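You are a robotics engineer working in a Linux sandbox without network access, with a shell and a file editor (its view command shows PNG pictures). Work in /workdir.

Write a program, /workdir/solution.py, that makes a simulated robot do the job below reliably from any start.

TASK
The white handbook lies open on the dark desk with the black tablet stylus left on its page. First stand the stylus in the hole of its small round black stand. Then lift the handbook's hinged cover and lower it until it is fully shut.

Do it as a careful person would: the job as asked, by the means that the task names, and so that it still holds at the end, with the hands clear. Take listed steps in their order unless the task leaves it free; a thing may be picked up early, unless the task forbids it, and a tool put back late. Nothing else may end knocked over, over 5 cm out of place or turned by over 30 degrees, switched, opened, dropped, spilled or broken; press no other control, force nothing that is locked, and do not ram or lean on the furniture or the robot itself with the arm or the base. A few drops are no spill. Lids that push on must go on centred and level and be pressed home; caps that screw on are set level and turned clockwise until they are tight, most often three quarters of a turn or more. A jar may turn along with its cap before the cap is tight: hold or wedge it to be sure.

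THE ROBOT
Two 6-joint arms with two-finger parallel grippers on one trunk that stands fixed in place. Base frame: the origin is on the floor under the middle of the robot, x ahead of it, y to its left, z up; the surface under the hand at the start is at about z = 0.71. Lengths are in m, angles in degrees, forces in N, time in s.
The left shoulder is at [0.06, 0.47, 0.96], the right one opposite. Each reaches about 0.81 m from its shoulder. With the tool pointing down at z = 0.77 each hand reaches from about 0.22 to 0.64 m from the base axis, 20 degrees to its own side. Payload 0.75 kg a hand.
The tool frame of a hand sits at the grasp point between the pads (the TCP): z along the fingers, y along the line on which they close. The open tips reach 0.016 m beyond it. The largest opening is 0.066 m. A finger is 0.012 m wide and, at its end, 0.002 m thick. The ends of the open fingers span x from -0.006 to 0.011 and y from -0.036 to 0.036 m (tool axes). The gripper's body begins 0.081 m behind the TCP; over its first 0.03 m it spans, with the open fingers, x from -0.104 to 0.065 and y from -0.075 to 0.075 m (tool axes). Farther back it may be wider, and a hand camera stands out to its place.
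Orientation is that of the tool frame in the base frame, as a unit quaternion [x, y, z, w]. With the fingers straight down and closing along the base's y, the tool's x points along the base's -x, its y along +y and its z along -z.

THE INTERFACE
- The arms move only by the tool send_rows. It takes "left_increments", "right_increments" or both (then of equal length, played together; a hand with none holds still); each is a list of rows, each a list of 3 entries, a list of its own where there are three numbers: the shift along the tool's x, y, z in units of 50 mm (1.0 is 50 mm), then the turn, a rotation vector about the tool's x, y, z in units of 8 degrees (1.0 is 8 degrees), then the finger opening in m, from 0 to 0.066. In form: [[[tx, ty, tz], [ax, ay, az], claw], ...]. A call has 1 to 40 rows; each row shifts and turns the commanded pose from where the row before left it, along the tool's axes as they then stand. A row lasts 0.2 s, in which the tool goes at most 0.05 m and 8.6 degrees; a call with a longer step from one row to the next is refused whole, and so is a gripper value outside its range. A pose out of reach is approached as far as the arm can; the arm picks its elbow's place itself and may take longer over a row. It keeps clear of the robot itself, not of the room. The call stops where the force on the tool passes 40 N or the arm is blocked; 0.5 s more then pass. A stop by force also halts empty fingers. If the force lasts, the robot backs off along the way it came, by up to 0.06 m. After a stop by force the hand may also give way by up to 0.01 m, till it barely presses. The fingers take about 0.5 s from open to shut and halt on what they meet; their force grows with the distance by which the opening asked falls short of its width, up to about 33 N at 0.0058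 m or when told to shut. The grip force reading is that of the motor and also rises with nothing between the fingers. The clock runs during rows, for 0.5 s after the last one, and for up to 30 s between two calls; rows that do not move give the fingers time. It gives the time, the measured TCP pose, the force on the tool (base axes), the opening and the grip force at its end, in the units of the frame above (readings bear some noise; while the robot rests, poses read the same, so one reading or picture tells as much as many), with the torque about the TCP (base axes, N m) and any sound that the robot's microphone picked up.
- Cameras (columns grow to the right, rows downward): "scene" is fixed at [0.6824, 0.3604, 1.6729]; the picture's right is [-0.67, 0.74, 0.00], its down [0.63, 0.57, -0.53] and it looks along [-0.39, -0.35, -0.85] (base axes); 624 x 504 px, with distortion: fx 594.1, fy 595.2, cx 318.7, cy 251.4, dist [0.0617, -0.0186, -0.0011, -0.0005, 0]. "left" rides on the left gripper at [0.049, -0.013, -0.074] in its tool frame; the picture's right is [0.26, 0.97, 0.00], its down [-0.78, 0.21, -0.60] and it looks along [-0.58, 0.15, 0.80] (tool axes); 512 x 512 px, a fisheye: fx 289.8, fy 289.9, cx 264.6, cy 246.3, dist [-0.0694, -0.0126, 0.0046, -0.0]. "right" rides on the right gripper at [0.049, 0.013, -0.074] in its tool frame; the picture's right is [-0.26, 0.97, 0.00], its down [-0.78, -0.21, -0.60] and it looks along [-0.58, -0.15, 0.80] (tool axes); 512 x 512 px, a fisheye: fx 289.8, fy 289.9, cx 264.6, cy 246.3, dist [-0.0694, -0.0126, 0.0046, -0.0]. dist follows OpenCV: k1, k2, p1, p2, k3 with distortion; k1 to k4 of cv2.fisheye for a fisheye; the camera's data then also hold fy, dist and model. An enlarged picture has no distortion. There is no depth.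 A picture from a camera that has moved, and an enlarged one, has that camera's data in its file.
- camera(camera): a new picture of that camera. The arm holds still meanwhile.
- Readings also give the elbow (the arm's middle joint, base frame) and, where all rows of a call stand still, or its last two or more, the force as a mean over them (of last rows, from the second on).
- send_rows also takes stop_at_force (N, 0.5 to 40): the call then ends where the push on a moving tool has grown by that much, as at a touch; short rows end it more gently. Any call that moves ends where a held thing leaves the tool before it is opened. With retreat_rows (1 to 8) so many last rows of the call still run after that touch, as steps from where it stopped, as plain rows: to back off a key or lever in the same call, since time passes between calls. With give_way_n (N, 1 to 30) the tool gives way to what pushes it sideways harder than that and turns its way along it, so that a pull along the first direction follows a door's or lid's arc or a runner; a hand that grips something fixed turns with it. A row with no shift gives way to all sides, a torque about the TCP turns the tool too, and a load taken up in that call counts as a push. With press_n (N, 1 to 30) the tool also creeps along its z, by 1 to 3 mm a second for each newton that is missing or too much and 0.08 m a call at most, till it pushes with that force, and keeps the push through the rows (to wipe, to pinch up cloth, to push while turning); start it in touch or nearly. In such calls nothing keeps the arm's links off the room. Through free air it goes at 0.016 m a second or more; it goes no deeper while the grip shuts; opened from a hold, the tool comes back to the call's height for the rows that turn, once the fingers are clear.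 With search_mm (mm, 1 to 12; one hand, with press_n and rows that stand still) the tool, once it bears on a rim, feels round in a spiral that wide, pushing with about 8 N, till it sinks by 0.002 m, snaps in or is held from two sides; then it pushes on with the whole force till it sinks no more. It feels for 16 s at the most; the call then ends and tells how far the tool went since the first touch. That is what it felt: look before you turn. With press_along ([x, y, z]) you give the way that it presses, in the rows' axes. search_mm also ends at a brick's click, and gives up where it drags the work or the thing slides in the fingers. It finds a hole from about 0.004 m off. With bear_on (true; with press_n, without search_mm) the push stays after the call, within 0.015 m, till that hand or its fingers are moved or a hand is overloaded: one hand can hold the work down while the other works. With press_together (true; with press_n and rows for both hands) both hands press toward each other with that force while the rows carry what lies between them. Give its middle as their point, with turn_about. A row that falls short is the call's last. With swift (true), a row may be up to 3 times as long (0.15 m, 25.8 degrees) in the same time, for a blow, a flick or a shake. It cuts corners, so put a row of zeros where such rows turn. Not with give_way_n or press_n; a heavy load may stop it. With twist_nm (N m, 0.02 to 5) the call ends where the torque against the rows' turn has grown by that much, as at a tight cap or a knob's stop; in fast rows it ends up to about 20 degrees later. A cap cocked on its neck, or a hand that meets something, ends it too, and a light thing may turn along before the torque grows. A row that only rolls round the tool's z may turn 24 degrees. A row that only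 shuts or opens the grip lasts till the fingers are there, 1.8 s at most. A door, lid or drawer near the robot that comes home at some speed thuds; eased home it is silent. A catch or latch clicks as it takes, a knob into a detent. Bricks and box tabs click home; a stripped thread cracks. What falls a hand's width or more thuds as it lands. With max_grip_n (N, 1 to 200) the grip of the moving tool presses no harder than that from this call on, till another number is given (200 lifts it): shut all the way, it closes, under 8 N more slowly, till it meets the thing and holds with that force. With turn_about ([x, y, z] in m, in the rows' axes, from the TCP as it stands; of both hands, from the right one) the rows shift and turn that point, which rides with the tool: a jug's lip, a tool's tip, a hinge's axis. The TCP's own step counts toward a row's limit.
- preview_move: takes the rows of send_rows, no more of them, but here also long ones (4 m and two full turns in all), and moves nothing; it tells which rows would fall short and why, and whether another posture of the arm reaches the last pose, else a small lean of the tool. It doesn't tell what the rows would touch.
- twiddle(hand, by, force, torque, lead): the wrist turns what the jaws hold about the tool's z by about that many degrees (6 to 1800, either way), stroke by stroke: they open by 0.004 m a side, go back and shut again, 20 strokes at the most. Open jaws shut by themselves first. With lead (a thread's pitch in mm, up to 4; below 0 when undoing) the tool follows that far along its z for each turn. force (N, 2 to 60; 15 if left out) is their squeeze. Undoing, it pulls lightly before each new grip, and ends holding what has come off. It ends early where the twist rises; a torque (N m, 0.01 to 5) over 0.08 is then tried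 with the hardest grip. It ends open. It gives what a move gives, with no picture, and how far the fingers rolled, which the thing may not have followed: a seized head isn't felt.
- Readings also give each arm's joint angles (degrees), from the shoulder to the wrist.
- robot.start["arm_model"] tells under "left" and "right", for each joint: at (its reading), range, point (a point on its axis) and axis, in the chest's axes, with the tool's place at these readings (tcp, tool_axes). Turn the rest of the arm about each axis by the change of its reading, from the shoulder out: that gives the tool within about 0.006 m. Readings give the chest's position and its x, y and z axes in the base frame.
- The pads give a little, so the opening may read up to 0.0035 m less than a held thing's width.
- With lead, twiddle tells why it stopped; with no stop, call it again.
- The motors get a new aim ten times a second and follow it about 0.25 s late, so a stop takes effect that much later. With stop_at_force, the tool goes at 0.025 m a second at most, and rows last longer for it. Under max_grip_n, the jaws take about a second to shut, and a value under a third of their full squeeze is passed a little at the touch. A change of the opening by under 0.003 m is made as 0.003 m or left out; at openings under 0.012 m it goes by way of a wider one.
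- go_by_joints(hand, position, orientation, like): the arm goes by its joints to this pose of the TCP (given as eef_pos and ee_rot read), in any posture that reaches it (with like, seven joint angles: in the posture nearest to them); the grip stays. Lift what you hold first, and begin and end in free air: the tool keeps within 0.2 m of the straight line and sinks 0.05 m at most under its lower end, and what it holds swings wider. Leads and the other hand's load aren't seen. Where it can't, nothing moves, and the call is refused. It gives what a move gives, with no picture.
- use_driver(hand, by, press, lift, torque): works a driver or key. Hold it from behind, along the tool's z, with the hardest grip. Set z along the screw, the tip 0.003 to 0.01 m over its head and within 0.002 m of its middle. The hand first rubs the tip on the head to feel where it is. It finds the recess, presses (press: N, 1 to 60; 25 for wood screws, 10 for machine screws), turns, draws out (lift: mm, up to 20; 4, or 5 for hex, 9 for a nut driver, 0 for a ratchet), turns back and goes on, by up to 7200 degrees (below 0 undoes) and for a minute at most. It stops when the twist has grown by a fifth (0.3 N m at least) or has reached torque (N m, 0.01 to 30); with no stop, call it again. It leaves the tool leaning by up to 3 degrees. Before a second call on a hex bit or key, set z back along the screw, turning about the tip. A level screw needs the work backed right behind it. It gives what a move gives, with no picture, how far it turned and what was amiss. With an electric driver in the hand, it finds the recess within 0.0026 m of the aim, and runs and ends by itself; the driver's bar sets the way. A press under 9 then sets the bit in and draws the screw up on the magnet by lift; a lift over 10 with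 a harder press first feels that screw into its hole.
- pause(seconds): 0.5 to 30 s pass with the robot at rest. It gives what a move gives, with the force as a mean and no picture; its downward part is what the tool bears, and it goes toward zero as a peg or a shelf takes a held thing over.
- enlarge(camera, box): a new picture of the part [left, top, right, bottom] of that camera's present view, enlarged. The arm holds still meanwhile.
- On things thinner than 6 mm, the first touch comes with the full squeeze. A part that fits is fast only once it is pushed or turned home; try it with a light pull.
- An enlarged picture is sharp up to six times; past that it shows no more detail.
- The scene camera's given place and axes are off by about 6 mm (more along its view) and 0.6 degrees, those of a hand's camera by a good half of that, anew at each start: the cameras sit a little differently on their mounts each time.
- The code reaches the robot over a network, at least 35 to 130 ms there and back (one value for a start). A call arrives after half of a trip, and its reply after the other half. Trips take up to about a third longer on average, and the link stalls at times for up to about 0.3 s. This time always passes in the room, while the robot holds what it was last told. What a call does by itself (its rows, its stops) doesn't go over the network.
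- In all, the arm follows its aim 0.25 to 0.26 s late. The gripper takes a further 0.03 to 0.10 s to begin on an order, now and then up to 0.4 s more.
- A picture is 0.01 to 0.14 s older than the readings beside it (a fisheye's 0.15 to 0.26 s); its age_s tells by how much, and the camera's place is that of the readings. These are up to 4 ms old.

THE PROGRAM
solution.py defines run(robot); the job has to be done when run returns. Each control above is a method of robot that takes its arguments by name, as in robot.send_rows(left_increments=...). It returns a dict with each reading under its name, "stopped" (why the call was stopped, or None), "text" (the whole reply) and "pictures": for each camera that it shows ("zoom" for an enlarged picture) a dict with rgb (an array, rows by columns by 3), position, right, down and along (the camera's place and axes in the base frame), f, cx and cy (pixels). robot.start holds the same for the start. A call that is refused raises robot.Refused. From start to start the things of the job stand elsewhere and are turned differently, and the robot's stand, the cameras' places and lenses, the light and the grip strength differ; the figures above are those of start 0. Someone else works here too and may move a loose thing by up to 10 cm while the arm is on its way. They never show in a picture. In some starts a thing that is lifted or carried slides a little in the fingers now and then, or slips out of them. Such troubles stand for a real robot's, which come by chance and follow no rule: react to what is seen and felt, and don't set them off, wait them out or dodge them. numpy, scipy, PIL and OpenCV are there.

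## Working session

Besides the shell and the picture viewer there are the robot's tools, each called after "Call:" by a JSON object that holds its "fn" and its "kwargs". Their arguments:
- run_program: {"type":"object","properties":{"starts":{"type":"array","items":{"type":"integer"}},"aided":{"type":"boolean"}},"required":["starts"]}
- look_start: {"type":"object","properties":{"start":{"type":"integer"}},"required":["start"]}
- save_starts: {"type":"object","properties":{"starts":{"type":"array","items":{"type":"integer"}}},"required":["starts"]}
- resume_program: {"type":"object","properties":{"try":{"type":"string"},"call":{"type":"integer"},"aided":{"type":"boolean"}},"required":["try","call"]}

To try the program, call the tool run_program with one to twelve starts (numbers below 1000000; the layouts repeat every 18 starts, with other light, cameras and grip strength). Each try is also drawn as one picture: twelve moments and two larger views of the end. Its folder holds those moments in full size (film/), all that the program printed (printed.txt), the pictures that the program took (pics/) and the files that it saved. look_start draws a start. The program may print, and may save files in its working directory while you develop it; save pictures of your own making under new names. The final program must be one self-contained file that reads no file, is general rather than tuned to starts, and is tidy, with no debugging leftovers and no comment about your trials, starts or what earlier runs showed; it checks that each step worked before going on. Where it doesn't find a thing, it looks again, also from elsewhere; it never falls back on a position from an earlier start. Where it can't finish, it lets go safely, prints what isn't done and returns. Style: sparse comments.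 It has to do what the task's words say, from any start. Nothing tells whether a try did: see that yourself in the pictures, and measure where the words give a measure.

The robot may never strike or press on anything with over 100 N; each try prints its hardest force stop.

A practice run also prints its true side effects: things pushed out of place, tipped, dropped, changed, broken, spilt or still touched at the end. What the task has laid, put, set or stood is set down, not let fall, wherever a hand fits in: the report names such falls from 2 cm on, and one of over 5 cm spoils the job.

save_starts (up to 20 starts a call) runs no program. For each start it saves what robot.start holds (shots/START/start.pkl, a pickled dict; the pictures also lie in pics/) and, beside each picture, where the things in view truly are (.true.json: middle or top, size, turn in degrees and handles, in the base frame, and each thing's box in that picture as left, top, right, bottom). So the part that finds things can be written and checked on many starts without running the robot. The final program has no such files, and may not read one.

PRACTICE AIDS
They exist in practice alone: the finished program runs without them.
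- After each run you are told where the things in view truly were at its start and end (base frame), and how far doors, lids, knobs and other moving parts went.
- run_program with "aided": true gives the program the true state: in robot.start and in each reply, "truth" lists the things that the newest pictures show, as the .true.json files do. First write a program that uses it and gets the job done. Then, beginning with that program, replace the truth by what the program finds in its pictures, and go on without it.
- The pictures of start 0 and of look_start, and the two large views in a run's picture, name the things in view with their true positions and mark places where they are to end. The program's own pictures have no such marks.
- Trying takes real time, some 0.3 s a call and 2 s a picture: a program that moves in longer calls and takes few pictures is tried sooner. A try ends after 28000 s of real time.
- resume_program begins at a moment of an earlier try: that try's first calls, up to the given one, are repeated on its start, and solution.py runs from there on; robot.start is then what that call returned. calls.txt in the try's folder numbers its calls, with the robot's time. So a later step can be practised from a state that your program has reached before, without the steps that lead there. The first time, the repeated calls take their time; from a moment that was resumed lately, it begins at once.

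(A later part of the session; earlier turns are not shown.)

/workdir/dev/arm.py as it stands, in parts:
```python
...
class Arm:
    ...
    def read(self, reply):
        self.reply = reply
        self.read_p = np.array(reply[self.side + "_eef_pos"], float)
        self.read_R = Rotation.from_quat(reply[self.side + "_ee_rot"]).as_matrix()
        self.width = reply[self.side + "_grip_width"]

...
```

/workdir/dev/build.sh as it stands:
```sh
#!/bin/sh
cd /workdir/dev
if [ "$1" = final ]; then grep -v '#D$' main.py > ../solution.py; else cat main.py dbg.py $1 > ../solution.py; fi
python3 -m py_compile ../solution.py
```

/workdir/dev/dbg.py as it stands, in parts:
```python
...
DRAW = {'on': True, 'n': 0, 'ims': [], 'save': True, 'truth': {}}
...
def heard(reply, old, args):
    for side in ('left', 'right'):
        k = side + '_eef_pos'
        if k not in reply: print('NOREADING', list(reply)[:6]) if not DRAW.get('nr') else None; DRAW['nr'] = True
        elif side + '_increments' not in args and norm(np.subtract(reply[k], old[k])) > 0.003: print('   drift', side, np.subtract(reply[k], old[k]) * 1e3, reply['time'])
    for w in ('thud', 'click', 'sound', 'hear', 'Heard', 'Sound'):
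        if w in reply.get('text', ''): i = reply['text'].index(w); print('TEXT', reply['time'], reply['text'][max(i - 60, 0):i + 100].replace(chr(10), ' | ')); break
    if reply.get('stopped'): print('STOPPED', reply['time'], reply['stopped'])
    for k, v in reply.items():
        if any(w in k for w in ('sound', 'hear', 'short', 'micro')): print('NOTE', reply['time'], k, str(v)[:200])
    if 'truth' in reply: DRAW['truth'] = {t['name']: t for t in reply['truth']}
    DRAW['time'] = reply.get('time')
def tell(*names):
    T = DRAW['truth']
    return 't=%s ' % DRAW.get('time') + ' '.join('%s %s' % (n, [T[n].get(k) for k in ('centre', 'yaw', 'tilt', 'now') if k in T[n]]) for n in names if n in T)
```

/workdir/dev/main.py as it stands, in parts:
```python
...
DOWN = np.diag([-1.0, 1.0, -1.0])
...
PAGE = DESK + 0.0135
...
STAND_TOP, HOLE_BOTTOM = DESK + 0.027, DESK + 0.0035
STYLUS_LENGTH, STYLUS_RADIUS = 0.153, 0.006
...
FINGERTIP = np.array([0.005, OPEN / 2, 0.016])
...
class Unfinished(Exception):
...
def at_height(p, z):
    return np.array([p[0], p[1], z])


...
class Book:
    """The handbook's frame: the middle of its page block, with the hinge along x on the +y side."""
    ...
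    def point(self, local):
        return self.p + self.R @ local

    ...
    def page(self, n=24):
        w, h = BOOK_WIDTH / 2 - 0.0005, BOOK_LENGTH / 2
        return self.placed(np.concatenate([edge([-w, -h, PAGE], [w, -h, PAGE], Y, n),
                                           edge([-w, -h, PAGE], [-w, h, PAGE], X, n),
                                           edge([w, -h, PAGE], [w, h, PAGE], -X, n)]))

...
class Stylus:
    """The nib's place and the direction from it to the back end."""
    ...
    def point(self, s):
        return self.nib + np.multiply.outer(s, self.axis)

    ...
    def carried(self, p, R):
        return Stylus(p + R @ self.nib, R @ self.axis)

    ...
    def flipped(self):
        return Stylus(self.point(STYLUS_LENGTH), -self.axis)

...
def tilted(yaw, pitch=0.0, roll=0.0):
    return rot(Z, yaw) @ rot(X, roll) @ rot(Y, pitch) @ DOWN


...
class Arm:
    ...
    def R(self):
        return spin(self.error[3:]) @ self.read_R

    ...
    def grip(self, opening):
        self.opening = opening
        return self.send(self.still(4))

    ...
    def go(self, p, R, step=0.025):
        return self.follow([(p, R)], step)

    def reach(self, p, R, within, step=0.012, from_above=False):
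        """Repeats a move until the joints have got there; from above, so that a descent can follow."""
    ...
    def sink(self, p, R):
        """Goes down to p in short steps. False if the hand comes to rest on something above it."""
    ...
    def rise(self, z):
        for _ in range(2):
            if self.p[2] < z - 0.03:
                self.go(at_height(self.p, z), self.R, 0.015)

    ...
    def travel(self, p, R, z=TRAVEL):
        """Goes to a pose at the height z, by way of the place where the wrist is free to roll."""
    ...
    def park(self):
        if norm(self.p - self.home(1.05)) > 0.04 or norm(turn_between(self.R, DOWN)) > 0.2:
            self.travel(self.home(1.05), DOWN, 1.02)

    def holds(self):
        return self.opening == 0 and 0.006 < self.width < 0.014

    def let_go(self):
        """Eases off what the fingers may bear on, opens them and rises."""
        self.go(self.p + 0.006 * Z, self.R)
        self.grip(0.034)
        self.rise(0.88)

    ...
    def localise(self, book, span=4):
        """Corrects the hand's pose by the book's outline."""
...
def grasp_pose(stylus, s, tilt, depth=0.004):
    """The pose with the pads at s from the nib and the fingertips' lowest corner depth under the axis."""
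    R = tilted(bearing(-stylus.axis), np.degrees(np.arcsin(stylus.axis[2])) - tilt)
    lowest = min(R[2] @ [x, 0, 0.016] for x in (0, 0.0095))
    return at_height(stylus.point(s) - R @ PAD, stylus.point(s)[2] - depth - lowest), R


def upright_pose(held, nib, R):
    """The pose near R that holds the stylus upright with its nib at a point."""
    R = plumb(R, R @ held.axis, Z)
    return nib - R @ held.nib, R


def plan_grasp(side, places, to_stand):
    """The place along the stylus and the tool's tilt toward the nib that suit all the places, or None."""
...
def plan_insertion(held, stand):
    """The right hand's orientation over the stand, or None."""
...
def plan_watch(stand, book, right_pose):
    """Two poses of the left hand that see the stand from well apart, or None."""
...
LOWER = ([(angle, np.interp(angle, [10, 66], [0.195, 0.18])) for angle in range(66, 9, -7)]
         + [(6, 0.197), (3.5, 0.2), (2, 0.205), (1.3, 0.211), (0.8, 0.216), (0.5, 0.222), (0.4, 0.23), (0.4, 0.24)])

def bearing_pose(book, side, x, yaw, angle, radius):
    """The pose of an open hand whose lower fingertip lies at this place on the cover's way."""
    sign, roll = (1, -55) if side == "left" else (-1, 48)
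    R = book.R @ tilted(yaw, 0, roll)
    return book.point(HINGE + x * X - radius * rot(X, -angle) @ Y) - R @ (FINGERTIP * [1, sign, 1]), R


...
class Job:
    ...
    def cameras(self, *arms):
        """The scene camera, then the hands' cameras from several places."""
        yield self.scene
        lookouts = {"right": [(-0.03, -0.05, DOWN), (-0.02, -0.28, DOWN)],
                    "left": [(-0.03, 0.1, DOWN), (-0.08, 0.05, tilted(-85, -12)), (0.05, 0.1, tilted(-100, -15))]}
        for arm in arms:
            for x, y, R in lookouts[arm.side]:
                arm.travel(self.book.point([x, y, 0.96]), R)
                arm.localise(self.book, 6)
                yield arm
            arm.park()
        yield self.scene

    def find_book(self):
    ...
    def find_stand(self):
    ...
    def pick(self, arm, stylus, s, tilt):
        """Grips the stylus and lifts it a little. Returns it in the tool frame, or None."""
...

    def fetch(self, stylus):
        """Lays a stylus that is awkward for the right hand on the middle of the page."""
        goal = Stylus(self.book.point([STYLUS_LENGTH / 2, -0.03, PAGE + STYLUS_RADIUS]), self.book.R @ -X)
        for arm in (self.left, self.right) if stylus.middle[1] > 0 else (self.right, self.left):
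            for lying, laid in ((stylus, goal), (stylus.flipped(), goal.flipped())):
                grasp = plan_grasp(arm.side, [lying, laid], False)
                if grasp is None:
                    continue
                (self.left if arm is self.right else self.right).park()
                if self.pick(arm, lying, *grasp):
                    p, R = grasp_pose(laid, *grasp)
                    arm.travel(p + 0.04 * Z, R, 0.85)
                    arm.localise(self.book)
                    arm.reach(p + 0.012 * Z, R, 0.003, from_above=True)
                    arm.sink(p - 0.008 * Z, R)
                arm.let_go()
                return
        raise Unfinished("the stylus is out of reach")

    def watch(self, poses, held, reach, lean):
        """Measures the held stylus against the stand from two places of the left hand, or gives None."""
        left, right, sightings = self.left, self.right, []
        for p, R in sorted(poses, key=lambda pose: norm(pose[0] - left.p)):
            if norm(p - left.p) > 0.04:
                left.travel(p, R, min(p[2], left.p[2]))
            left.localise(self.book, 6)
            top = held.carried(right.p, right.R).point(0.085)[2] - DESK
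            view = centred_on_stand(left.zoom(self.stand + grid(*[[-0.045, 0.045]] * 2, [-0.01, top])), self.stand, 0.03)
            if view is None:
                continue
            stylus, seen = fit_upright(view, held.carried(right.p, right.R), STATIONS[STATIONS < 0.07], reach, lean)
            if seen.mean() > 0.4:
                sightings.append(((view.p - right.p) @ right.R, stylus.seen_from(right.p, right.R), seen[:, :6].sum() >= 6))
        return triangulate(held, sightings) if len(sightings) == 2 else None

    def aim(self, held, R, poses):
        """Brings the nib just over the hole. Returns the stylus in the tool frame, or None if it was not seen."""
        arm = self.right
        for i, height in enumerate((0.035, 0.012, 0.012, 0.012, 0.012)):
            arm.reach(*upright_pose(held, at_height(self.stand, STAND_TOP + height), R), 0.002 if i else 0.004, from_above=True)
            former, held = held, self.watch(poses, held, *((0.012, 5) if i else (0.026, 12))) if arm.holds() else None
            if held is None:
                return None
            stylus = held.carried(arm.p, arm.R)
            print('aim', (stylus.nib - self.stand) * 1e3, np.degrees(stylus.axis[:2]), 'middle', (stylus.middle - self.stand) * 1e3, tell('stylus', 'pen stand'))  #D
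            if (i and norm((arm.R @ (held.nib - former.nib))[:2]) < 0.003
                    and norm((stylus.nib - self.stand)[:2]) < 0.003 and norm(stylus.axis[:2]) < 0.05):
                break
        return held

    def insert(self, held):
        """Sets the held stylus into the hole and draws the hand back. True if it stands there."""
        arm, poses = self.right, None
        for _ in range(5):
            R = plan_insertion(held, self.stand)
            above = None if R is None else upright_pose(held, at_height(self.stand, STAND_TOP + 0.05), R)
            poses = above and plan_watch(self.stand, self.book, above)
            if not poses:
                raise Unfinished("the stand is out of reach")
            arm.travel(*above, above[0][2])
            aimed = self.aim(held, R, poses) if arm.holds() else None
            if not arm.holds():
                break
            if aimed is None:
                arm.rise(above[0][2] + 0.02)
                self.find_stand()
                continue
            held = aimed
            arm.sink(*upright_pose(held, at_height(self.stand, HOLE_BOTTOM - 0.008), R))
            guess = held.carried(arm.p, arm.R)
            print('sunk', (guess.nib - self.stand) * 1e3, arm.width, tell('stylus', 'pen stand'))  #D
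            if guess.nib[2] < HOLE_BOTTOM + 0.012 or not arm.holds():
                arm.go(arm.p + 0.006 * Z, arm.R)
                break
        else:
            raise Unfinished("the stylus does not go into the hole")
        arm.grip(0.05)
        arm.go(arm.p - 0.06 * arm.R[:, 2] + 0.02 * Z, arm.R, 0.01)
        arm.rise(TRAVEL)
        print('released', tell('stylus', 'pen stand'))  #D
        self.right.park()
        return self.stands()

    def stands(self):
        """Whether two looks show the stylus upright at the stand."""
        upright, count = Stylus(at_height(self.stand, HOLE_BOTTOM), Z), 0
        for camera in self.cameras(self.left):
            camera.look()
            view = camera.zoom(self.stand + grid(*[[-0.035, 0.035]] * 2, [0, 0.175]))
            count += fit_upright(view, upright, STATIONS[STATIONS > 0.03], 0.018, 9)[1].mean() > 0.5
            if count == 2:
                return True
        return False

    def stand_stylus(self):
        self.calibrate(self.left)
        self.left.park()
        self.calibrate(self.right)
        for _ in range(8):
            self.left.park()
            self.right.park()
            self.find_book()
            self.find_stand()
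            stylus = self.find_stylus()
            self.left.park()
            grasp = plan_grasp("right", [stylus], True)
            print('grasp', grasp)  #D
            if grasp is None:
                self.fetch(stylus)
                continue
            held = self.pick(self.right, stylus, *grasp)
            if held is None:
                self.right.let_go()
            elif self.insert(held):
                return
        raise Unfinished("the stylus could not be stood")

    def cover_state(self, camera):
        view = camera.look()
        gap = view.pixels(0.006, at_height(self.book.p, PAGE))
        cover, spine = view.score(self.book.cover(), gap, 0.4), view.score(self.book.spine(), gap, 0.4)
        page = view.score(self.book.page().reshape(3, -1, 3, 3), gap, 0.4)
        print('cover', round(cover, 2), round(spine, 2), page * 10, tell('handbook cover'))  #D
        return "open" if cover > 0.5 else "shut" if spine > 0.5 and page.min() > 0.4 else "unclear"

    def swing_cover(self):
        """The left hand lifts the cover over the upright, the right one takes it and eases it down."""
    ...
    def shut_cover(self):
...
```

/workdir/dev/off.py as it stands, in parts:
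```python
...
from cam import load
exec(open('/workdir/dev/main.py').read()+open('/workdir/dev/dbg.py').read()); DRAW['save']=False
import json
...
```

Call:
{"fn": "resume_program", "kwargs": {"try": "012_start2", "call": 138, "aided": true}}

```text
start 2: the program ran to its end; ended at 340 s after 120 calls; force stops 0; side effects: none; picture: runs/013_start2/film.png
truly, at the start (base frame, m): stylus middle [0.344, -0.037, 0.73], turned -90.0 degrees; pen stand middle [0.49, -0.245, 0.723], turned -159.0 degrees; handbook cover middle [0.39, 0.219, 0.744], turned to 170.0 degrees (shut 0.0, open 170.0); handbook middle [0.39, 0.0, 0.717], turned -90.0 degrees; felt cleaning block middle [0.56, 0.2, 0.726], turned -78.0 degrees; test button middle [0.582, 0.335, 0.746], slid to -0.0 (shut 0.0, open 0.002)
truly, at the end (base frame, m): stylus middle [0.489, -0.252, 0.79], turned -169.0 degrees; pen stand middle [0.49, -0.246, 0.723], turned -159.0 degrees; handbook cover middle [0.39, -0.001, 0.725], turned to -0.0 degrees (shut 0.0, open 170.0); handbook middle [0.39, 0.0, 0.717], turned -90.0 degrees; felt cleaning block middle [0.56, 0.2, 0.726], turned -78.0 degrees; low g piano key middle [0.584, -0.208, 0.734], turned to -0.0 degrees (shut 0.0, open 4.0); low d piano key middle [0.575, -0.145, 0.734], turned to -0.0 degrees (shut 0.0, open 4.0); low f piano key middle [0.585, -0.185, 0.734], turned to -0.0 degrees (shut 0.0, open 4.0); low a piano key middle [0.587, -0.23, 0.734], turned to -0.0 degrees (shut 0.0, open 4.0); low e piano key middle [0.583, -0.167, 0.734], turned to -0.0 degrees (shut 0.0, open 4.0); low c piano key middle [0.576, -0.122, 0.734], turned to -0.0 degrees (shut 0.0, open 4.0); low b piano key middle [0.595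, -0.251, 0.734], turned to -0.0 degrees (shut 0.0, open 4.0); test button middle [0.582, 0.335, 0.746], slid to -0.0 (shut 0.0, open 0.002); low f sharp piano key middle [0.607, -0.194, 0.739], turned to -0.0 degrees (shut 0.0, open 4.0); high c piano key middle [0.598, -0.27, 0.734], turned to -0.0 degrees (shut 0.0, open 4.0); low d sharp piano key middle [0.601, -0.152, 0.739], turned to -0.0 degrees (shut 0.0, open 4.0)
truly, parts that move: handbook cover turns from 0 (shut) to 170 (open) degrees: 170 at the start, -0 to 170 on the way, -0 at the end; test button slides from 0 (shut) to 2 (open) mm: -0 at the start, -0 to -0 on the way, -0 at the end; ctrl key slides from 0 (shut) to 2 (open) mm: -0 at the start, -0 to -0 on the way, -0 at the end; low c piano key turns from 0 (shut) to 4 (open) degrees: -0 at the start, -0 to -0 on the way, -0 at the end; fn key slides from 0 (shut) to 2 (open) mm: -0 at the start, -0 to -0 on the way, -0 at the end; shift key slides from 0 (shut) to 2 (open) mm: -0 at the start, -0 to -0 on the way, -0 at the end; caps key slides from 0 (shut) to 2 (open) mm: -0 at the start, -0 to -0 on the way, -0 at the end; low d piano key turns from 0 (shut) to 4 (open) degrees: -0 at the start, -0 to -0 on the way, -0 at the end
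t=257.7 handbook cover [[0.39, 0.144, 0.831], 107.8]
lift 101 [-1.2  1.5 -1. ] t=261.3 handbook cover [[0.39, 0.13, 0.834], 100.3]
lift 94 [ 2.6 -2.6  1.3] t=262.6 handbook cover [[0.39, 0.119, 0.836], 94.7]
lift 87 [ 0.6 -0.8  0.7] t=264.2 handbook cover [[0.39, 0.104, 0.836], 87.0]
cover -0.02 0.15 [10. 10. 10.] t=None handbook cover [[0.39, 0.104, 0.836], 87.0]
over left 83 t=265.6 handbook cover [[0.39, 0.077, 0.831], 73.0]
over left 78 t=267.0 handbook cover [[0.39, 0.077, 0.831], 73.1]
over right 67 t=269.9 handbook cover [[0.39, 0.066, 0.827], 66.9]
over left 73 t=271.5 handbook cover [[0.39, 0.066, 0.827], 66.9]
lower 66 [ 1.1 -0.1  0.2] t=274.4 handbook cover [[0.39, 0.065, 0.827], 66.3]
lower 59 [-0.2 -1.2 -1.7] t=275.8 handbook cover [[0.39, 0.054, 0.821], 59.8]
lower 52 [-1.   2.5 -2. ] t=277.4 handbook cover [[0.39, 0.041, 0.813], 52.0]
lower 45 [-0.4 -1.3 -1.2] t=278.7 handbook cover [[0.39, 0.032, 0.805], 45.7]
lower 38 [-2.7  0.5 -1.8] t=280.3 handbook cover [[0.39, 0.023, 0.795], 38.7]
lower 31 [ 1.5  2.  -5.3] t=282.8 handbook cover [[0.39, 0.016, 0.785], 32.7]
lower 24 [-0.4  0.7 -0.9] t=285.6 handbook cover [[0.39, 0.01, 0.774], 25.8]
lower 17 [-1.  -0.   0.8] t=286.9 handbook cover [[0.39, 0.005, 0.762], 19.4]
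lower 10 [-0.2  0.6  1. ] t=288.3 handbook cover [[0.39, 0.001, 0.75], 13.0]
lower 6 [-0.5 -1.   0.8] t=290.1 handbook cover [[0.39, 0.0, 0.744], 9.6]
lower 3.5 [-0.8  0.8  0.3] t=292.4 handbook cover [[0.39, -0.001, 0.738], 6.8]
lower 2 [-0.9 -0.1  1.5] t=293.8 handbook cover [[0.39, -0.001, 0.734], 4.5]
lower 1.3 [0.2 0.2 1.1] t=298.6 handbook cover [[0.39, -0.001, 0.731], 3.0]
lower 0.8 [-0.7 -0.4  0.2] t=300.9 handbook cover [[0.39, -0.001, 0.729], 1.7]
TEXT 302.2  [[1.0, 0.0, 0.0], [0.0, 1.0, 0.0], [0.0, 0.0, 1.0]] | heard: thud
NOTE 302.2 heard thud
lower 0.5 [-0.2 -0.1  1.4] t=302.2 handbook cover [[0.39, -0.001, 0.725], -0.0]
lower 0.4 [-0.1  1.5  0.1] t=305.7 handbook cover [[0.39, -0.001, 0.725], -0.0]
lower 0.4 [-1.2  1.  -1.2] t=311.4 handbook cover [[0.39, -0.001, 0.725], -0.0]
cover 0.04 1.0 [ 9. 10. 10.] t=None handbook cover [[0.39, -0.001, 0.725], -0.0]
[17]   upright [-0.  -0.4  5.6] 0.63 6 4
[18]   localise left [-0.6 -1.1  0.3] [-3.   0.4 -2.6] [14 22 11  0  0  0] err [ 1.8  8.7 -2.5] [-1.8 -1.  -0.3] 
[19]   upright [  4.1   1.6 -15.2] 0.13 4 0
[20]   localise left [-1.8  0.   2.1] [-0.6  0.5  0.3] [13 21 21  0  0  0] err [-0.2  8.1  0.2] [-2.4 -0.6 -0. ] 
[21]   upright [ 1.9 -0.6 -2.7] 0.56 9 0
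stands True
```

```bash
cd /workdir; head -52 runs/013_start2/printed.txt | cut -c1-220; ls runs/013_start2/film
```

```text
NOREADING ['stopped', 'text', 'taken', 'truth', 'pictures']
[1]book [388.3  13.5  -0.8] [24 24 24 21 18 23] t=None 
[2]   upright [1.4 0.4 5.4] 0.74 6 5
[3]   localise left [ 1.   1.  -2.1] [ 0.6 -0.7 -0.5] [18 21  8 23 13 17] err [-1.   9.3 -1.4] [-1.9 -1.7 -0.6] 
[4]   upright [  1.6   0.6 -16. ] 0.26 4 0
[5]   localise left [-2.9 -0.1  0.6] [-0.7  0.3  0.4] [18 21 21  0  8  0] err [-3.8  8.7 -0.2] [-2.6 -1.4 -0.1] 
[6]   upright [ 0.5 -0.6  5.4] 0.65 7 6
stands True
cover 1.0 0.2 [10. 10. 10.] t=None handbook cover [[0.39, 0.219, 0.744], 170.0]
[7]book [388.3  13.4  -0.8] [23 24 23 23 21 23] t=None handbook [[0.39, 0.0, 0.717], -90.0, 0]
   cover plan 0.045 -0.06 0.0 room 25 gap 0.039
[8]   localise left [3.2 2.3 2.8] [ 3.3 -0.3  2.4] [24 19 24  0  7  0] err [ 1.8 15.7 -0.2] [ 0.7 -1.7  2.2] 
[9]   localise left [ 0.9 -0.5 -1.3] [0.5 0.3 0.1] [23 22 24  0  0  0] err [ 2.5 15.6 -2.1] [ 1.2 -1.4  2.3] 
[10]   localise left [-0.3  0.5 -0.2] [ 0.9  0.3 -0.5] [20 10 22  0 22 16] err [ 1.4 16.5 -3.5] [ 2.1 -1.1  1.7] 
[11]   localise left [-1.2  1.2  0.2] [ 0.5  0.4 -0.1] [22  4 23  0 24 13] err [-0.3 18.  -4.1] [ 2.6 -0.7  1.6] 
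[12]   localise right [-5.1 -0.3 -3. ] [-0.4  0.1  0.7] [ 7 21 24 22  8 20] err [-7.8 18.  -3.4] [-1.3 -1.4  1.7] 
[13]   localise right [-0.7  1.7 -1. ] [-0.1  0.3  0.3] [12 21 22 23  0 21] err [-9.1 19.9 -4.8] [-1.5 -1.1  2.1] 
[14]   localise right [ 2.6 -1.4  0.4] [ 0.5 -1.  -1. ] [ 1 14  3 19 23 24] err [-4.7 18.1 -3.1] [-1.  -2.   1.1] 
[15]   localise right [-0.8  0.2 -0.7] [ 0.  -0.2 -0.1] [ 0 14  1 22 22 22] err [-5.1 18.2 -3.6] [-1.  -2.2  0.9] 
[16]   localise left [-0.5  0.2  0.4] [-0. -0.  0.] [16  4 23  0 23 16] err [-0.7 18.2 -3.7] [ 2.6 -0.8  1.6] 
lift 171 [ 0.1 -0.1 -0.9] t=245.0 handbook cover [[0.39, 0.218, 0.747], 168.5]
lift 164 [-1.1 -1.   0.9] t=246.4 handbook cover [[0.39, 0.216, 0.758], 162.7]
lift 157 [ 0.  -0.7  0.6] t=248.0 handbook cover [[0.39, 0.211, 0.77], 156.3]
lift 150 [ 1.8 -0.7 -0.7] t=249.3 handbook cover [[0.39, 0.206, 0.781], 149.7]
lift 143 [ 2.2 -0.5  2.5] t=250.7 handbook cover [[0.39, 0.199, 0.791], 143.8]
lift 136 [-1.6  0.1  0.8] t=252.3 handbook cover [[0.39, 0.19, 0.802], 136.2]
lift 129 [-0.4 -0.3 -0.2] t=253.6 handbook cover [[0.39, 0.179, 0.812], 128.9]
lift 122 [-0.9 -0.5  0. ] t=255.0 handbook cover [[0.39, 0.169, 0.819], 122.1]
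lift 115 [-0.4  0.3 -0.8] t=256.4 handbook cover [[0.39, 0.156, 0.826], 114.6]
lift 108 [-0.8 -0.8 -2.5] t=257.7 handbook cover [[0.39, 0.144, 0.831], 107.8]
lift 101 [-1.2  1.5 -1. ] t=261.3 handbook cover [[0.39, 0.13, 0.834], 100.3]
lift 94 [ 2.6 -2.6  1.3] t=262.6 handbook cover [[0.39, 0.119, 0.836], 94.7]
lift 87 [ 0.6 -0.8  0.7] t=264.2 handbook cover [[0.39, 0.104, 0.836], 87.0]
cover -0.02 0.15 [10. 10. 10.] t=None handbook cover [[0.39, 0.104, 0.836], 87.0]
over left 83 t=265.6 handbook cover [[0.39, 0.077, 0.831], 73.0]
over left 78 t=267.0 handbook cover [[0.39, 0.077, 0.831], 73.1]
over right 67 t=269.9 handbook cover [[0.39, 0.066, 0.827], 66.9]
over left 73 t=271.5 handbook cover [[0.39, 0.066, 0.827], 66.9]
lower 66 [ 1.1 -0.1  0.2] t=274.4 handbook cover [[0.39, 0.065, 0.827], 66.3]
lower 59 [-0.2 -1.2 -1.7] t=275.8 handbook cover [[0.39, 0.054, 0.821], 59.8]
lower 52 [-1.   2.5 -2. ] t=277.4 handbook cover [[0.39, 0.041, 0.813], 52.0]
lower 45 [-0.4 -1.3 -1.2] t=278.7 handbook cover [[0.39, 0.032, 0.805], 45.7]
lower 38 [-2.7  0.5 -1.8] t=280.3 handbook cover [[0.39, 0.023, 0.795], 38.7]
lower 31 [ 1.5  2.  -5.3] t=282.8 handbook cover [[0.39, 0.016, 0.785], 32.7]
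lower 24 [-0.4  0.7 -0.9] t=285.6 handbook cover [[0.39, 0.01, 0.774], 25.8]
lower 17 [-1.  -0.   0.8] t=286.9 handbook cover [[0.39, 0.005, 0.762], 19.4]
lower 10 [-0.2  0.6  1. ] t=288.3 handbook cover [[0.39, 0.001, 0.75], 13.0]
lower 6 [-0.5 -1.   0.8] t=290.1 handbook cover [[0.39, 0.0, 0.744], 9.6]
lower 3.5 [-0.8  0.8  0.3] t=292.4 handbook cover [[0.39, -0.001, 0.738], 6.8]
lower 2 [-0.9 -0.1  1.5] t=293.8 handbook cover [[0.39, -0.001, 0.734], 4.5]
lower 1.3 [0.2 0.2 1.1] t=298.6 handbook cover [[0.39, -0.001, 0.731], 3.0]
lower 0.8 [-0.7 -0.4  0.2] t=300.9 handbook cover [[0.39, -0.001, 0.729], 1.7]
00_0s.png
01_24s.png
02_46s.png
03_68s.png
04_93s.png
05_118s.png
06_158s.png
07_192s.png
08_222s.png
09_261s.png
10_309s.png
11_340s.png
```

View /workdir/runs/013_start2/film.png

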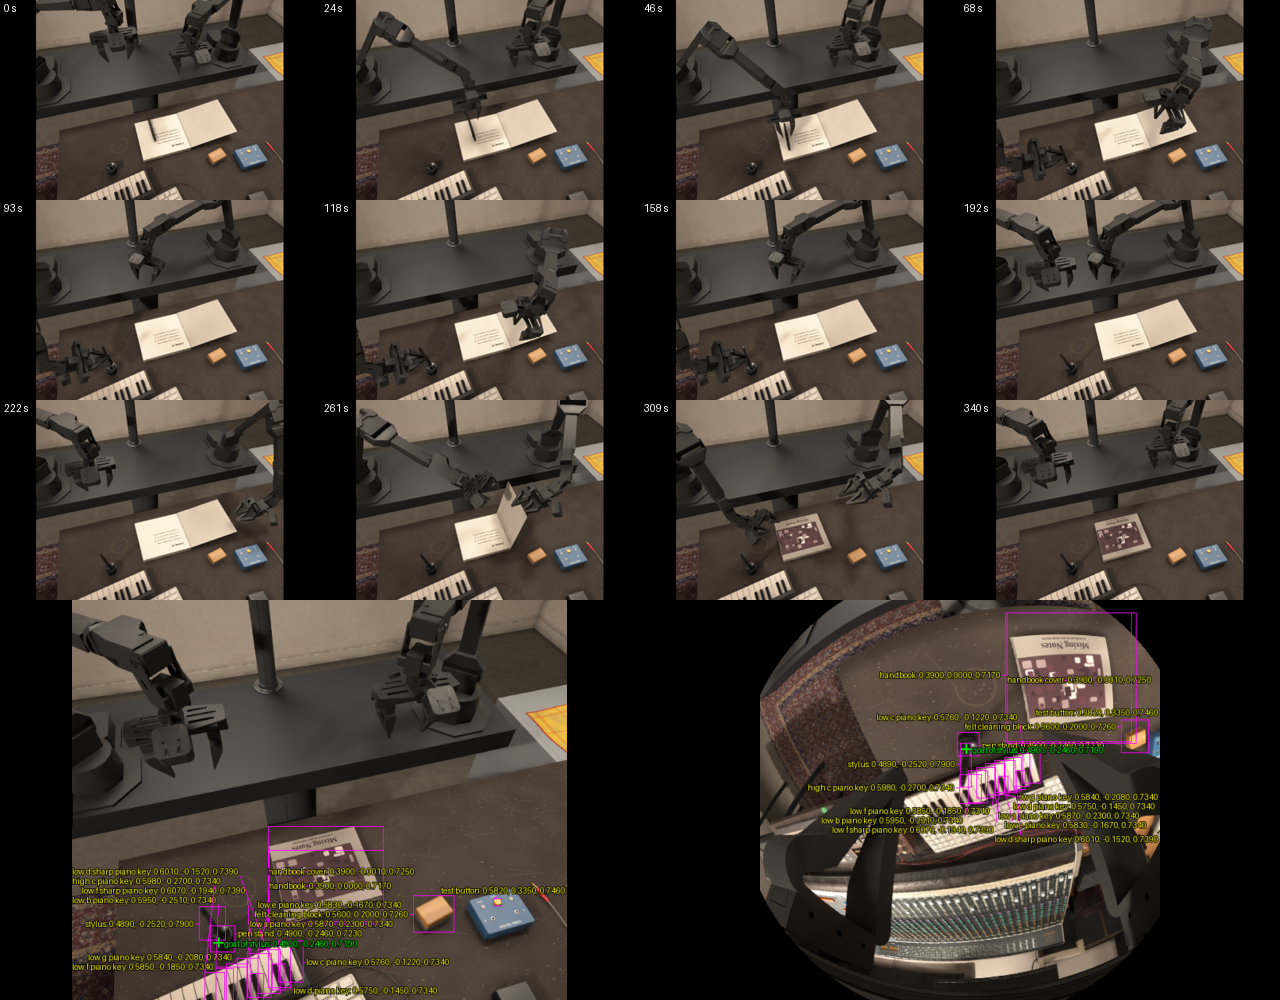

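```bash
cd /workdir; grep -n " 29[0-9]\.[0-9] s" runs/013_start2/calls.txt | tr '\n' ';'; cat > dev/r_low.py <<'EOF'
def run(robot):
    job = Job(robot); right = job.right
    book = Book(0.3883, 0.0134, -0.8)
    right.error = np.r_[-0.0091, 0.0199, -0.0048, np.radians([-1.5, -1.1, 2.1])]
    pose = lambda a, r: bearing_pose(book, 'right', -0.06, 0, a, r)
    def tip():
        t = book.R.T @ (right.p + right.R @ (FINGERTIP * [1, -1, 1]) - book.p)
        return 'r %.1f h %.1f' % ((0.11 - t[1]) * 1e3, (t[2] - PAGE) * 1e3)
    for a, r in ((2.5, 0.205), (1.5, 0.211)):
        right.reach(*pose(a, r), 0.002, 0.003); print(tip(), tell('handbook cover', 'handbook'))
    print(right.sink(*pose(-1.2, 0.212)), tip(), tell('handbook cover', 'handbook'))
    for i in range(22):
        right.go(right.p - 0.0015 * book.R[:, 1] - 0.0002 * Z, pose(0, 0.2)[1])
        print(tip(), tell('handbook cover', 'handbook'))
EOF
sh dev/build.sh r_low.py
```

```text
221:221 290.1 s send_rows;222:222 291.4 s send_rows;223:223 292.4 s send_rows;224:224 293.8 s send_rows;225:225 295.1 s send_rows;226:226 296.3 s send_rows;227:227 297.5 s send_rows;228:228 298.6 s send_rows;229:229 299.8 s send_rows;
```

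Call:
{"fn": "resume_program", "kwargs": {"try": "013_start2", "call": 223, "aided": true}}

```text
start 2: the program ran to its end; ended at 321 s after 29 calls; force stops 0; side effects: none; picture: runs/014_start2/film.png
truly, at the start (base frame, m): stylus middle [0.344, -0.037, 0.73], turned -90.0 degrees; pen stand middle [0.49, -0.245, 0.723], turned -159.0 degrees; handbook cover middle [0.39, 0.219, 0.744], turned to 170.0 degrees (shut 0.0, open 170.0); handbook middle [0.39, 0.0, 0.717], turned -90.0 degrees; felt cleaning block middle [0.56, 0.2, 0.726], turned -78.0 degrees; test button middle [0.582, 0.335, 0.746], slid to -0.0 (shut 0.0, open 0.002)
truly, at the end (base frame, m): stylus middle [0.489, -0.252, 0.79], turned -169.0 degrees; pen stand middle [0.49, -0.246, 0.723], turned -159.0 degrees; handbook cover middle [0.389, -0.005, 0.725], turned to -0.0 degrees (shut 0.0, open 170.0); handbook middle [0.389, -0.004, 0.717], turned -88.0 degrees; low d piano key middle [0.575, -0.145, 0.734], turned to -0.0 degrees (shut 0.0, open 4.0); low c piano key middle [0.576, -0.122, 0.734], turned to -0.0 degrees (shut 0.0, open 4.0); low e piano key middle [0.583, -0.167, 0.734], turned to -0.0 degrees (shut 0.0, open 4.0); low f piano key middle [0.585, -0.185, 0.734], turned to -0.0 degrees (shut 0.0, open 4.0); low g piano key middle [0.584, -0.208, 0.734], turned to -0.0 degrees (shut 0.0, open 4.0); low c sharp piano key middle [0.598, -0.131, 0.739], turned to -0.0 degrees (shut 0.0, open 4.0); low d sharp piano key middle [0.601, -0.152, 0.739], turned to -0.0 degrees (shut 0.0, open 4.0); low a piano key middle [0.587, -0.23, 0.734], turned to -0.0 degrees (shut 0.0, open 4.0); low f sharp piano key middle [0.607, -0.194, 0.739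], turned to -0.0 degrees (shut 0.0, open 4.0); low b piano key middle [0.595, -0.251, 0.734], turned to -0.0 degrees (shut 0.0, open 4.0); felt cleaning block middle [0.56, 0.2, 0.726], turned -78.0 degrees; low g sharp piano key middle [0.61, -0.215, 0.739], turned to -0.0 degrees (shut 0.0, open 4.0)
truly, parts that move: handbook cover turns from 0 (shut) to 170 (open) degrees: 170 at the start, -0 to 170 on the way, -0 at the end; test button slides from 0 (shut) to 2 (open) mm: -0 at the start, -0 to -0 on the way, -0 at the end; high d piano key turns from 0 (shut) to 4 (open) degrees: -0 at the start, -0 to -0 on the way, -0 at the end; high e piano key turns from 0 (shut) to 4 (open) degrees: -0 at the start, -0 to -0 on the way, -0 at the end; high c piano key turns from 0 (shut) to 4 (open) degrees: -0 at the start, -0 to -0 on the way, -0 at the end; high f piano key turns from 0 (shut) to 4 (open) degrees: -0 at the start, -0 to -0 on the way, -0 at the end; low b piano key turns from 0 (shut) to 4 (open) degrees: -0 at the start, -0 to -0 on the way, -0 at the end; high g piano key turns from 0 (shut) to 4 (open) degrees: -0 at the start, -0 to -0 on the way, -0 at the end
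andbook cover [[0.391, 0.0, 0.729], 1.7] handbook [[0.391, 0.001, 0.717], -90.0, 0]
r 210.9 h 0.5 t=301.7 handbook cover [[0.391, 0.0, 0.729], 1.7] handbook [[0.391, 0.001, 0.717], -90.0, 0]
r 210.8 h 0.5 t=302.7 handbook cover [[0.391, 0.0, 0.729], 1.7] handbook [[0.391, 0.001, 0.717], -90.0, 0]
r 211.1 h 0.3 t=303.6 handbook cover [[0.391, 0.0, 0.729], 1.7] handbook [[0.391, 0.001, 0.717], -90.0, 0]
r 211.1 h 0.2 t=304.6 handbook cover [[0.391, 0.0, 0.729], 1.7] handbook [[0.391, 0.001, 0.717], -90.0, 0]
r 211.2 h 0.3 t=305.6 handbook cover [[0.391, 0.0, 0.729], 1.7] handbook [[0.391, 0.001, 0.717], -90.0, 0]
r 212.9 h 0.2 t=306.5 handbook cover [[0.39, -0.001, 0.728], 1.6] handbook [[0.39, 0.0, 0.717], -90.0, 0]
r 214.4 h 0.4 t=307.5 handbook cover [[0.39, -0.002, 0.728], 1.5] handbook [[0.39, -0.001, 0.717], -89.0, 0]
r 216.9 h 0.3 t=308.5 handbook cover [[0.39, -0.002, 0.728], 1.2] handbook [[0.39, -0.001, 0.717], -89.0, 0]
r 217.8 h 0.3 t=309.4 handbook cover [[0.39, -0.003, 0.727], 1.0] handbook [[0.39, -0.002, 0.717], -89.0, 0]
r 220.0 h 0.1 t=310.4 handbook cover [[0.389, -0.004, 0.727], 0.9] handbook [[0.389, -0.003, 0.717], -89.0, 0]
r 220.2 h 0.1 t=311.4 handbook cover [[0.389, -0.004, 0.727], 0.9] handbook [[0.389, -0.003, 0.717], -89.0, 0]
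r 220.6 h 0.2 t=312.3 handbook cover [[0.389, -0.004, 0.727], 0.9] handbook [[0.389, -0.003, 0.717], -89.0, 0]
r 220.9 h 0.1 t=313.3 handbook cover [[0.389, -0.004, 0.727], 0.9] handbook [[0.389, -0.003, 0.717], -89.0, 0]
TEXT 314.3  [[1.0, 0.0, 0.0], [0.0, 1.0, 0.0], [0.0, 0.0, 1.0]] | heard: thud
NOTE 314.3 heard thud
r 232.3 h -5.0 t=314.3 handbook cover [[0.389, -0.005, 0.725], -0.0] handbook [[0.389, -0.004, 0.717], -88.0, 0]
r 234.5 h -6.5 t=315.2 handbook cover [[0.389, -0.005, 0.725], -0.0] handbook [[0.389, -0.004, 0.717], -88.0, 0]
r 235.2 h -6.7 t=316.2 handbook cover [[0.389, -0.005, 0.725], -0.0] handbook [[0.389, -0.004, 0.717], -88.0, 0]
r 237.2 h -8.3 t=317.1 handbook cover [[0.389, -0.005, 0.725], -0.0] handbook [[0.389, -0.004, 0.717], -88.0, 0]
r 237.5 h -8.5 t=318.1 handbook cover [[0.389, -0.005, 0.725], -0.0] handbook [[0.389, -0.004, 0.717], -88.0, 0]
r 239.9 h -9.5 t=319.1 handbook cover [[0.389, -0.005, 0.725], -0.0] handbook [[0.389, -0.004, 0.717], -88.0, 0]
r 242.2 h -9.5 t=320.0 handbook cover [[0.389, -0.005, 0.725], -0.0] handbook [[0.389, -0.004, 0.717], -88.0, 0]
r 243.1 h -9.3 t=321.0 handbook cover [[0.389, -0.005, 0.725], -0.0] handbook [[0.389, -0.004, 0.717], -88.0, 0]
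```

```bash
cd /workdir; cat > dev/ed.py <<'EOF'
s=open('/workdir/dev/main.py').read()
def rep(a,b,n=1):
    global s
    assert s.count(a)>=1,a
    assert n==0 or s.count(a)==n,(s.count(a),a)
    s=s.replace(a,b)
def between(a,b,new):
    global s
    i=s.index(a); j=s.index(b,i) if b else len(s)
    s=s[:i]+new+s[j:]
def save(): open('/workdir/dev/main.py','w').write(s)
EOF
python3 - <<'EOF'
exec(open('/workdir/dev/ed.py').read())
rep("(2, 0.205), (1.3, 0.211), (0.8, 0.216), (0.5, 0.222), (0.4, 0.23), (0.4, 0.24)])","(2, 0.205), (1, 0.211), (0.4, 0.216), (0.2, 0.222), (0.2, 0.23), (0.4, 0.24)])")
rep('''[(-0.03, 0.1, DOWN), (-0.08, 0.05, tilted(-85, -12)), (0.05, 0.1, tilted(-100, -15))]''','''[(-0.08, 0.05, tilted(-85, -12)), (0.05, 0.1, tilted(-100, -15)), (-0.03, 0.1, DOWN)]''')
between("    def fetch(self, stylus):","    def watch(self",'''    def resting_place(self):
        return Stylus(self.book.point([STYLUS_LENGTH / 2, -0.03, PAGE + STYLUS_RADIUS]), self.book.R @ -X)

    def lay(self, arm, place, grasp):
        """Lays the stylus down, if the hand still holds it, and lets go."""
        p, R = grasp_pose(place, *grasp)
        if arm.holds():
            arm.travel(p + 0.06 * Z, R, max(arm.p[2], 0.85))
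            arm.localise(self.book, 6)
            arm.reach(p + 0.012 * Z, R, 0.003, from_above=True)
            arm.sink(p - 0.008 * Z, R)
        arm.let_go()

    def fetch(self, stylus):
        """Lays a stylus that is awkward for the right hand on the middle of the page."""
        place = self.resting_place()
        for arm in (self.left, self.right) if stylus.middle[1] > 0 else (self.right, self.left):
            for lying, laid in ((stylus, place), (stylus.flipped(), place.flipped())):
                grasp = plan_grasp(arm.side, [lying, laid], False)
                if grasp is None:
                    continue
                (self.left if arm is self.right else self.right).park()
                if self.pick(arm, lying, *grasp):
                    self.lay(arm, laid, grasp)
                else:
                    arm.let_go()
                return
        raise Unfinished("the stylus is out of reach")

''')
between("    def insert(self, held):","    def stands(self):",'''    def insert(self, held):
        """Sets the held stylus into the hole. True if its nib went down to the bottom."""
        arm = self.right
        for _ in range(4):
            R = plan_insertion(held, self.stand)
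            above = None if R is None else upright_pose(held, at_height(self.stand, STAND_TOP + 0.05), R)
            poses = above and plan_watch(self.stand, self.book, above)
            if not poses:
                return False
            arm.travel(*above, above[0][2])
            aimed = self.aim(held, R, poses)
            if not arm.holds():
                return False
            if aimed is None:
                arm.rise(above[0][2] + 0.02)
                self.find_stand()
                continue
            held = aimed
            arm.sink(*upright_pose(held, at_height(self.stand, HOLE_BOTTOM - 0.008), R))
            print('sunk', (held.carried(arm.p, arm.R).nib - self.stand) * 1e3, arm.width, tell('stylus', 'pen stand'))  #D
            if held.carried(arm.p, arm.R).nib[2] < HOLE_BOTTOM + 0.012 or not arm.holds():
                return True
        return False

    def release(self):
        """Lets go of the standing stylus and draws the fingers back along themselves."""
        arm = self.right
        arm.go(arm.p + 0.006 * Z, arm.R)
        arm.grip(0.05)
        arm.go(arm.p - 0.06 * arm.R[:, 2] + 0.02 * Z, arm.R, 0.01)
        print('released', tell('stylus', 'pen stand'))  #D

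''')
rep('''            arm.reach(*upright_pose(held, at_height(self.stand, STAND_TOP + height), R), 0.002 if i else 0.004, from_above=True)
            former, held = held, self.watch(poses, held, *((0.012, 5) if i else (0.026, 12))) if arm.holds() else None
            if held is None:
                return None
''','''            if arm.holds():
                arm.reach(*upright_pose(held, at_height(self.stand, STAND_TOP + height), R), 0.002 if i else 0.004, from_above=True)
            former, held = held, self.watch(poses, held, *((0.012, 5) if i else (0.026, 12))) if arm.holds() else None
            if held is None:
                return None
''')
between("            held = self.pick(self.right, stylus, *grasp)","    def cover_state",'''            held = self.pick(self.right, stylus, *grasp)
            if held is None:
                self.right.let_go()
                continue
            try:
                if self.insert(held):
                    self.release()
            finally:
                if self.right.opening == 0:
                    self.lay(self.right, self.resting_place(), grasp)
            self.right.park()
            if self.stands():
                return
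        raise Unfinished("the stylus could not be stood")

''')
between("def run(robot):",None,'''def run(robot):
    job = Job(robot)
    undone = "the stylus is not in its stand and the handbook is not shut"
    try:
        job.find_book()
        job.stand_stylus()
        undone = "the handbook is not shut"
        job.shut_cover()
        undone = "the stylus is not in its stand"
        if not job.stands():
            raise Unfinished("it was not seen there at the end")
    except (Unfinished, robot.Refused) as trouble:
        print(f"Not done: {undone} ({trouble}).")
    job.right.park()
    job.left.park()
''')
save()
d=open('/workdir/dev/dbg.py').read()
d=d.replace("if k not in reply: print('NOREADING', list(reply)[:6]) if not DRAW.get('nr') else None; DRAW['nr'] = True","if k not in reply: pass")
i=d.index("    for w in ('thud'"); j=d.index("    if reply.get('stopped')")
d=d[:i]+d[j:]
d=d.replace("DRAW['time'] = reply.get('time')","DRAW['time'] = reply.get('time', DRAW.get('time'))")
open('/workdir/dev/dbg.py','w').write(d)
EOF
sh dev/build.sh
```

```text
(no output)
```

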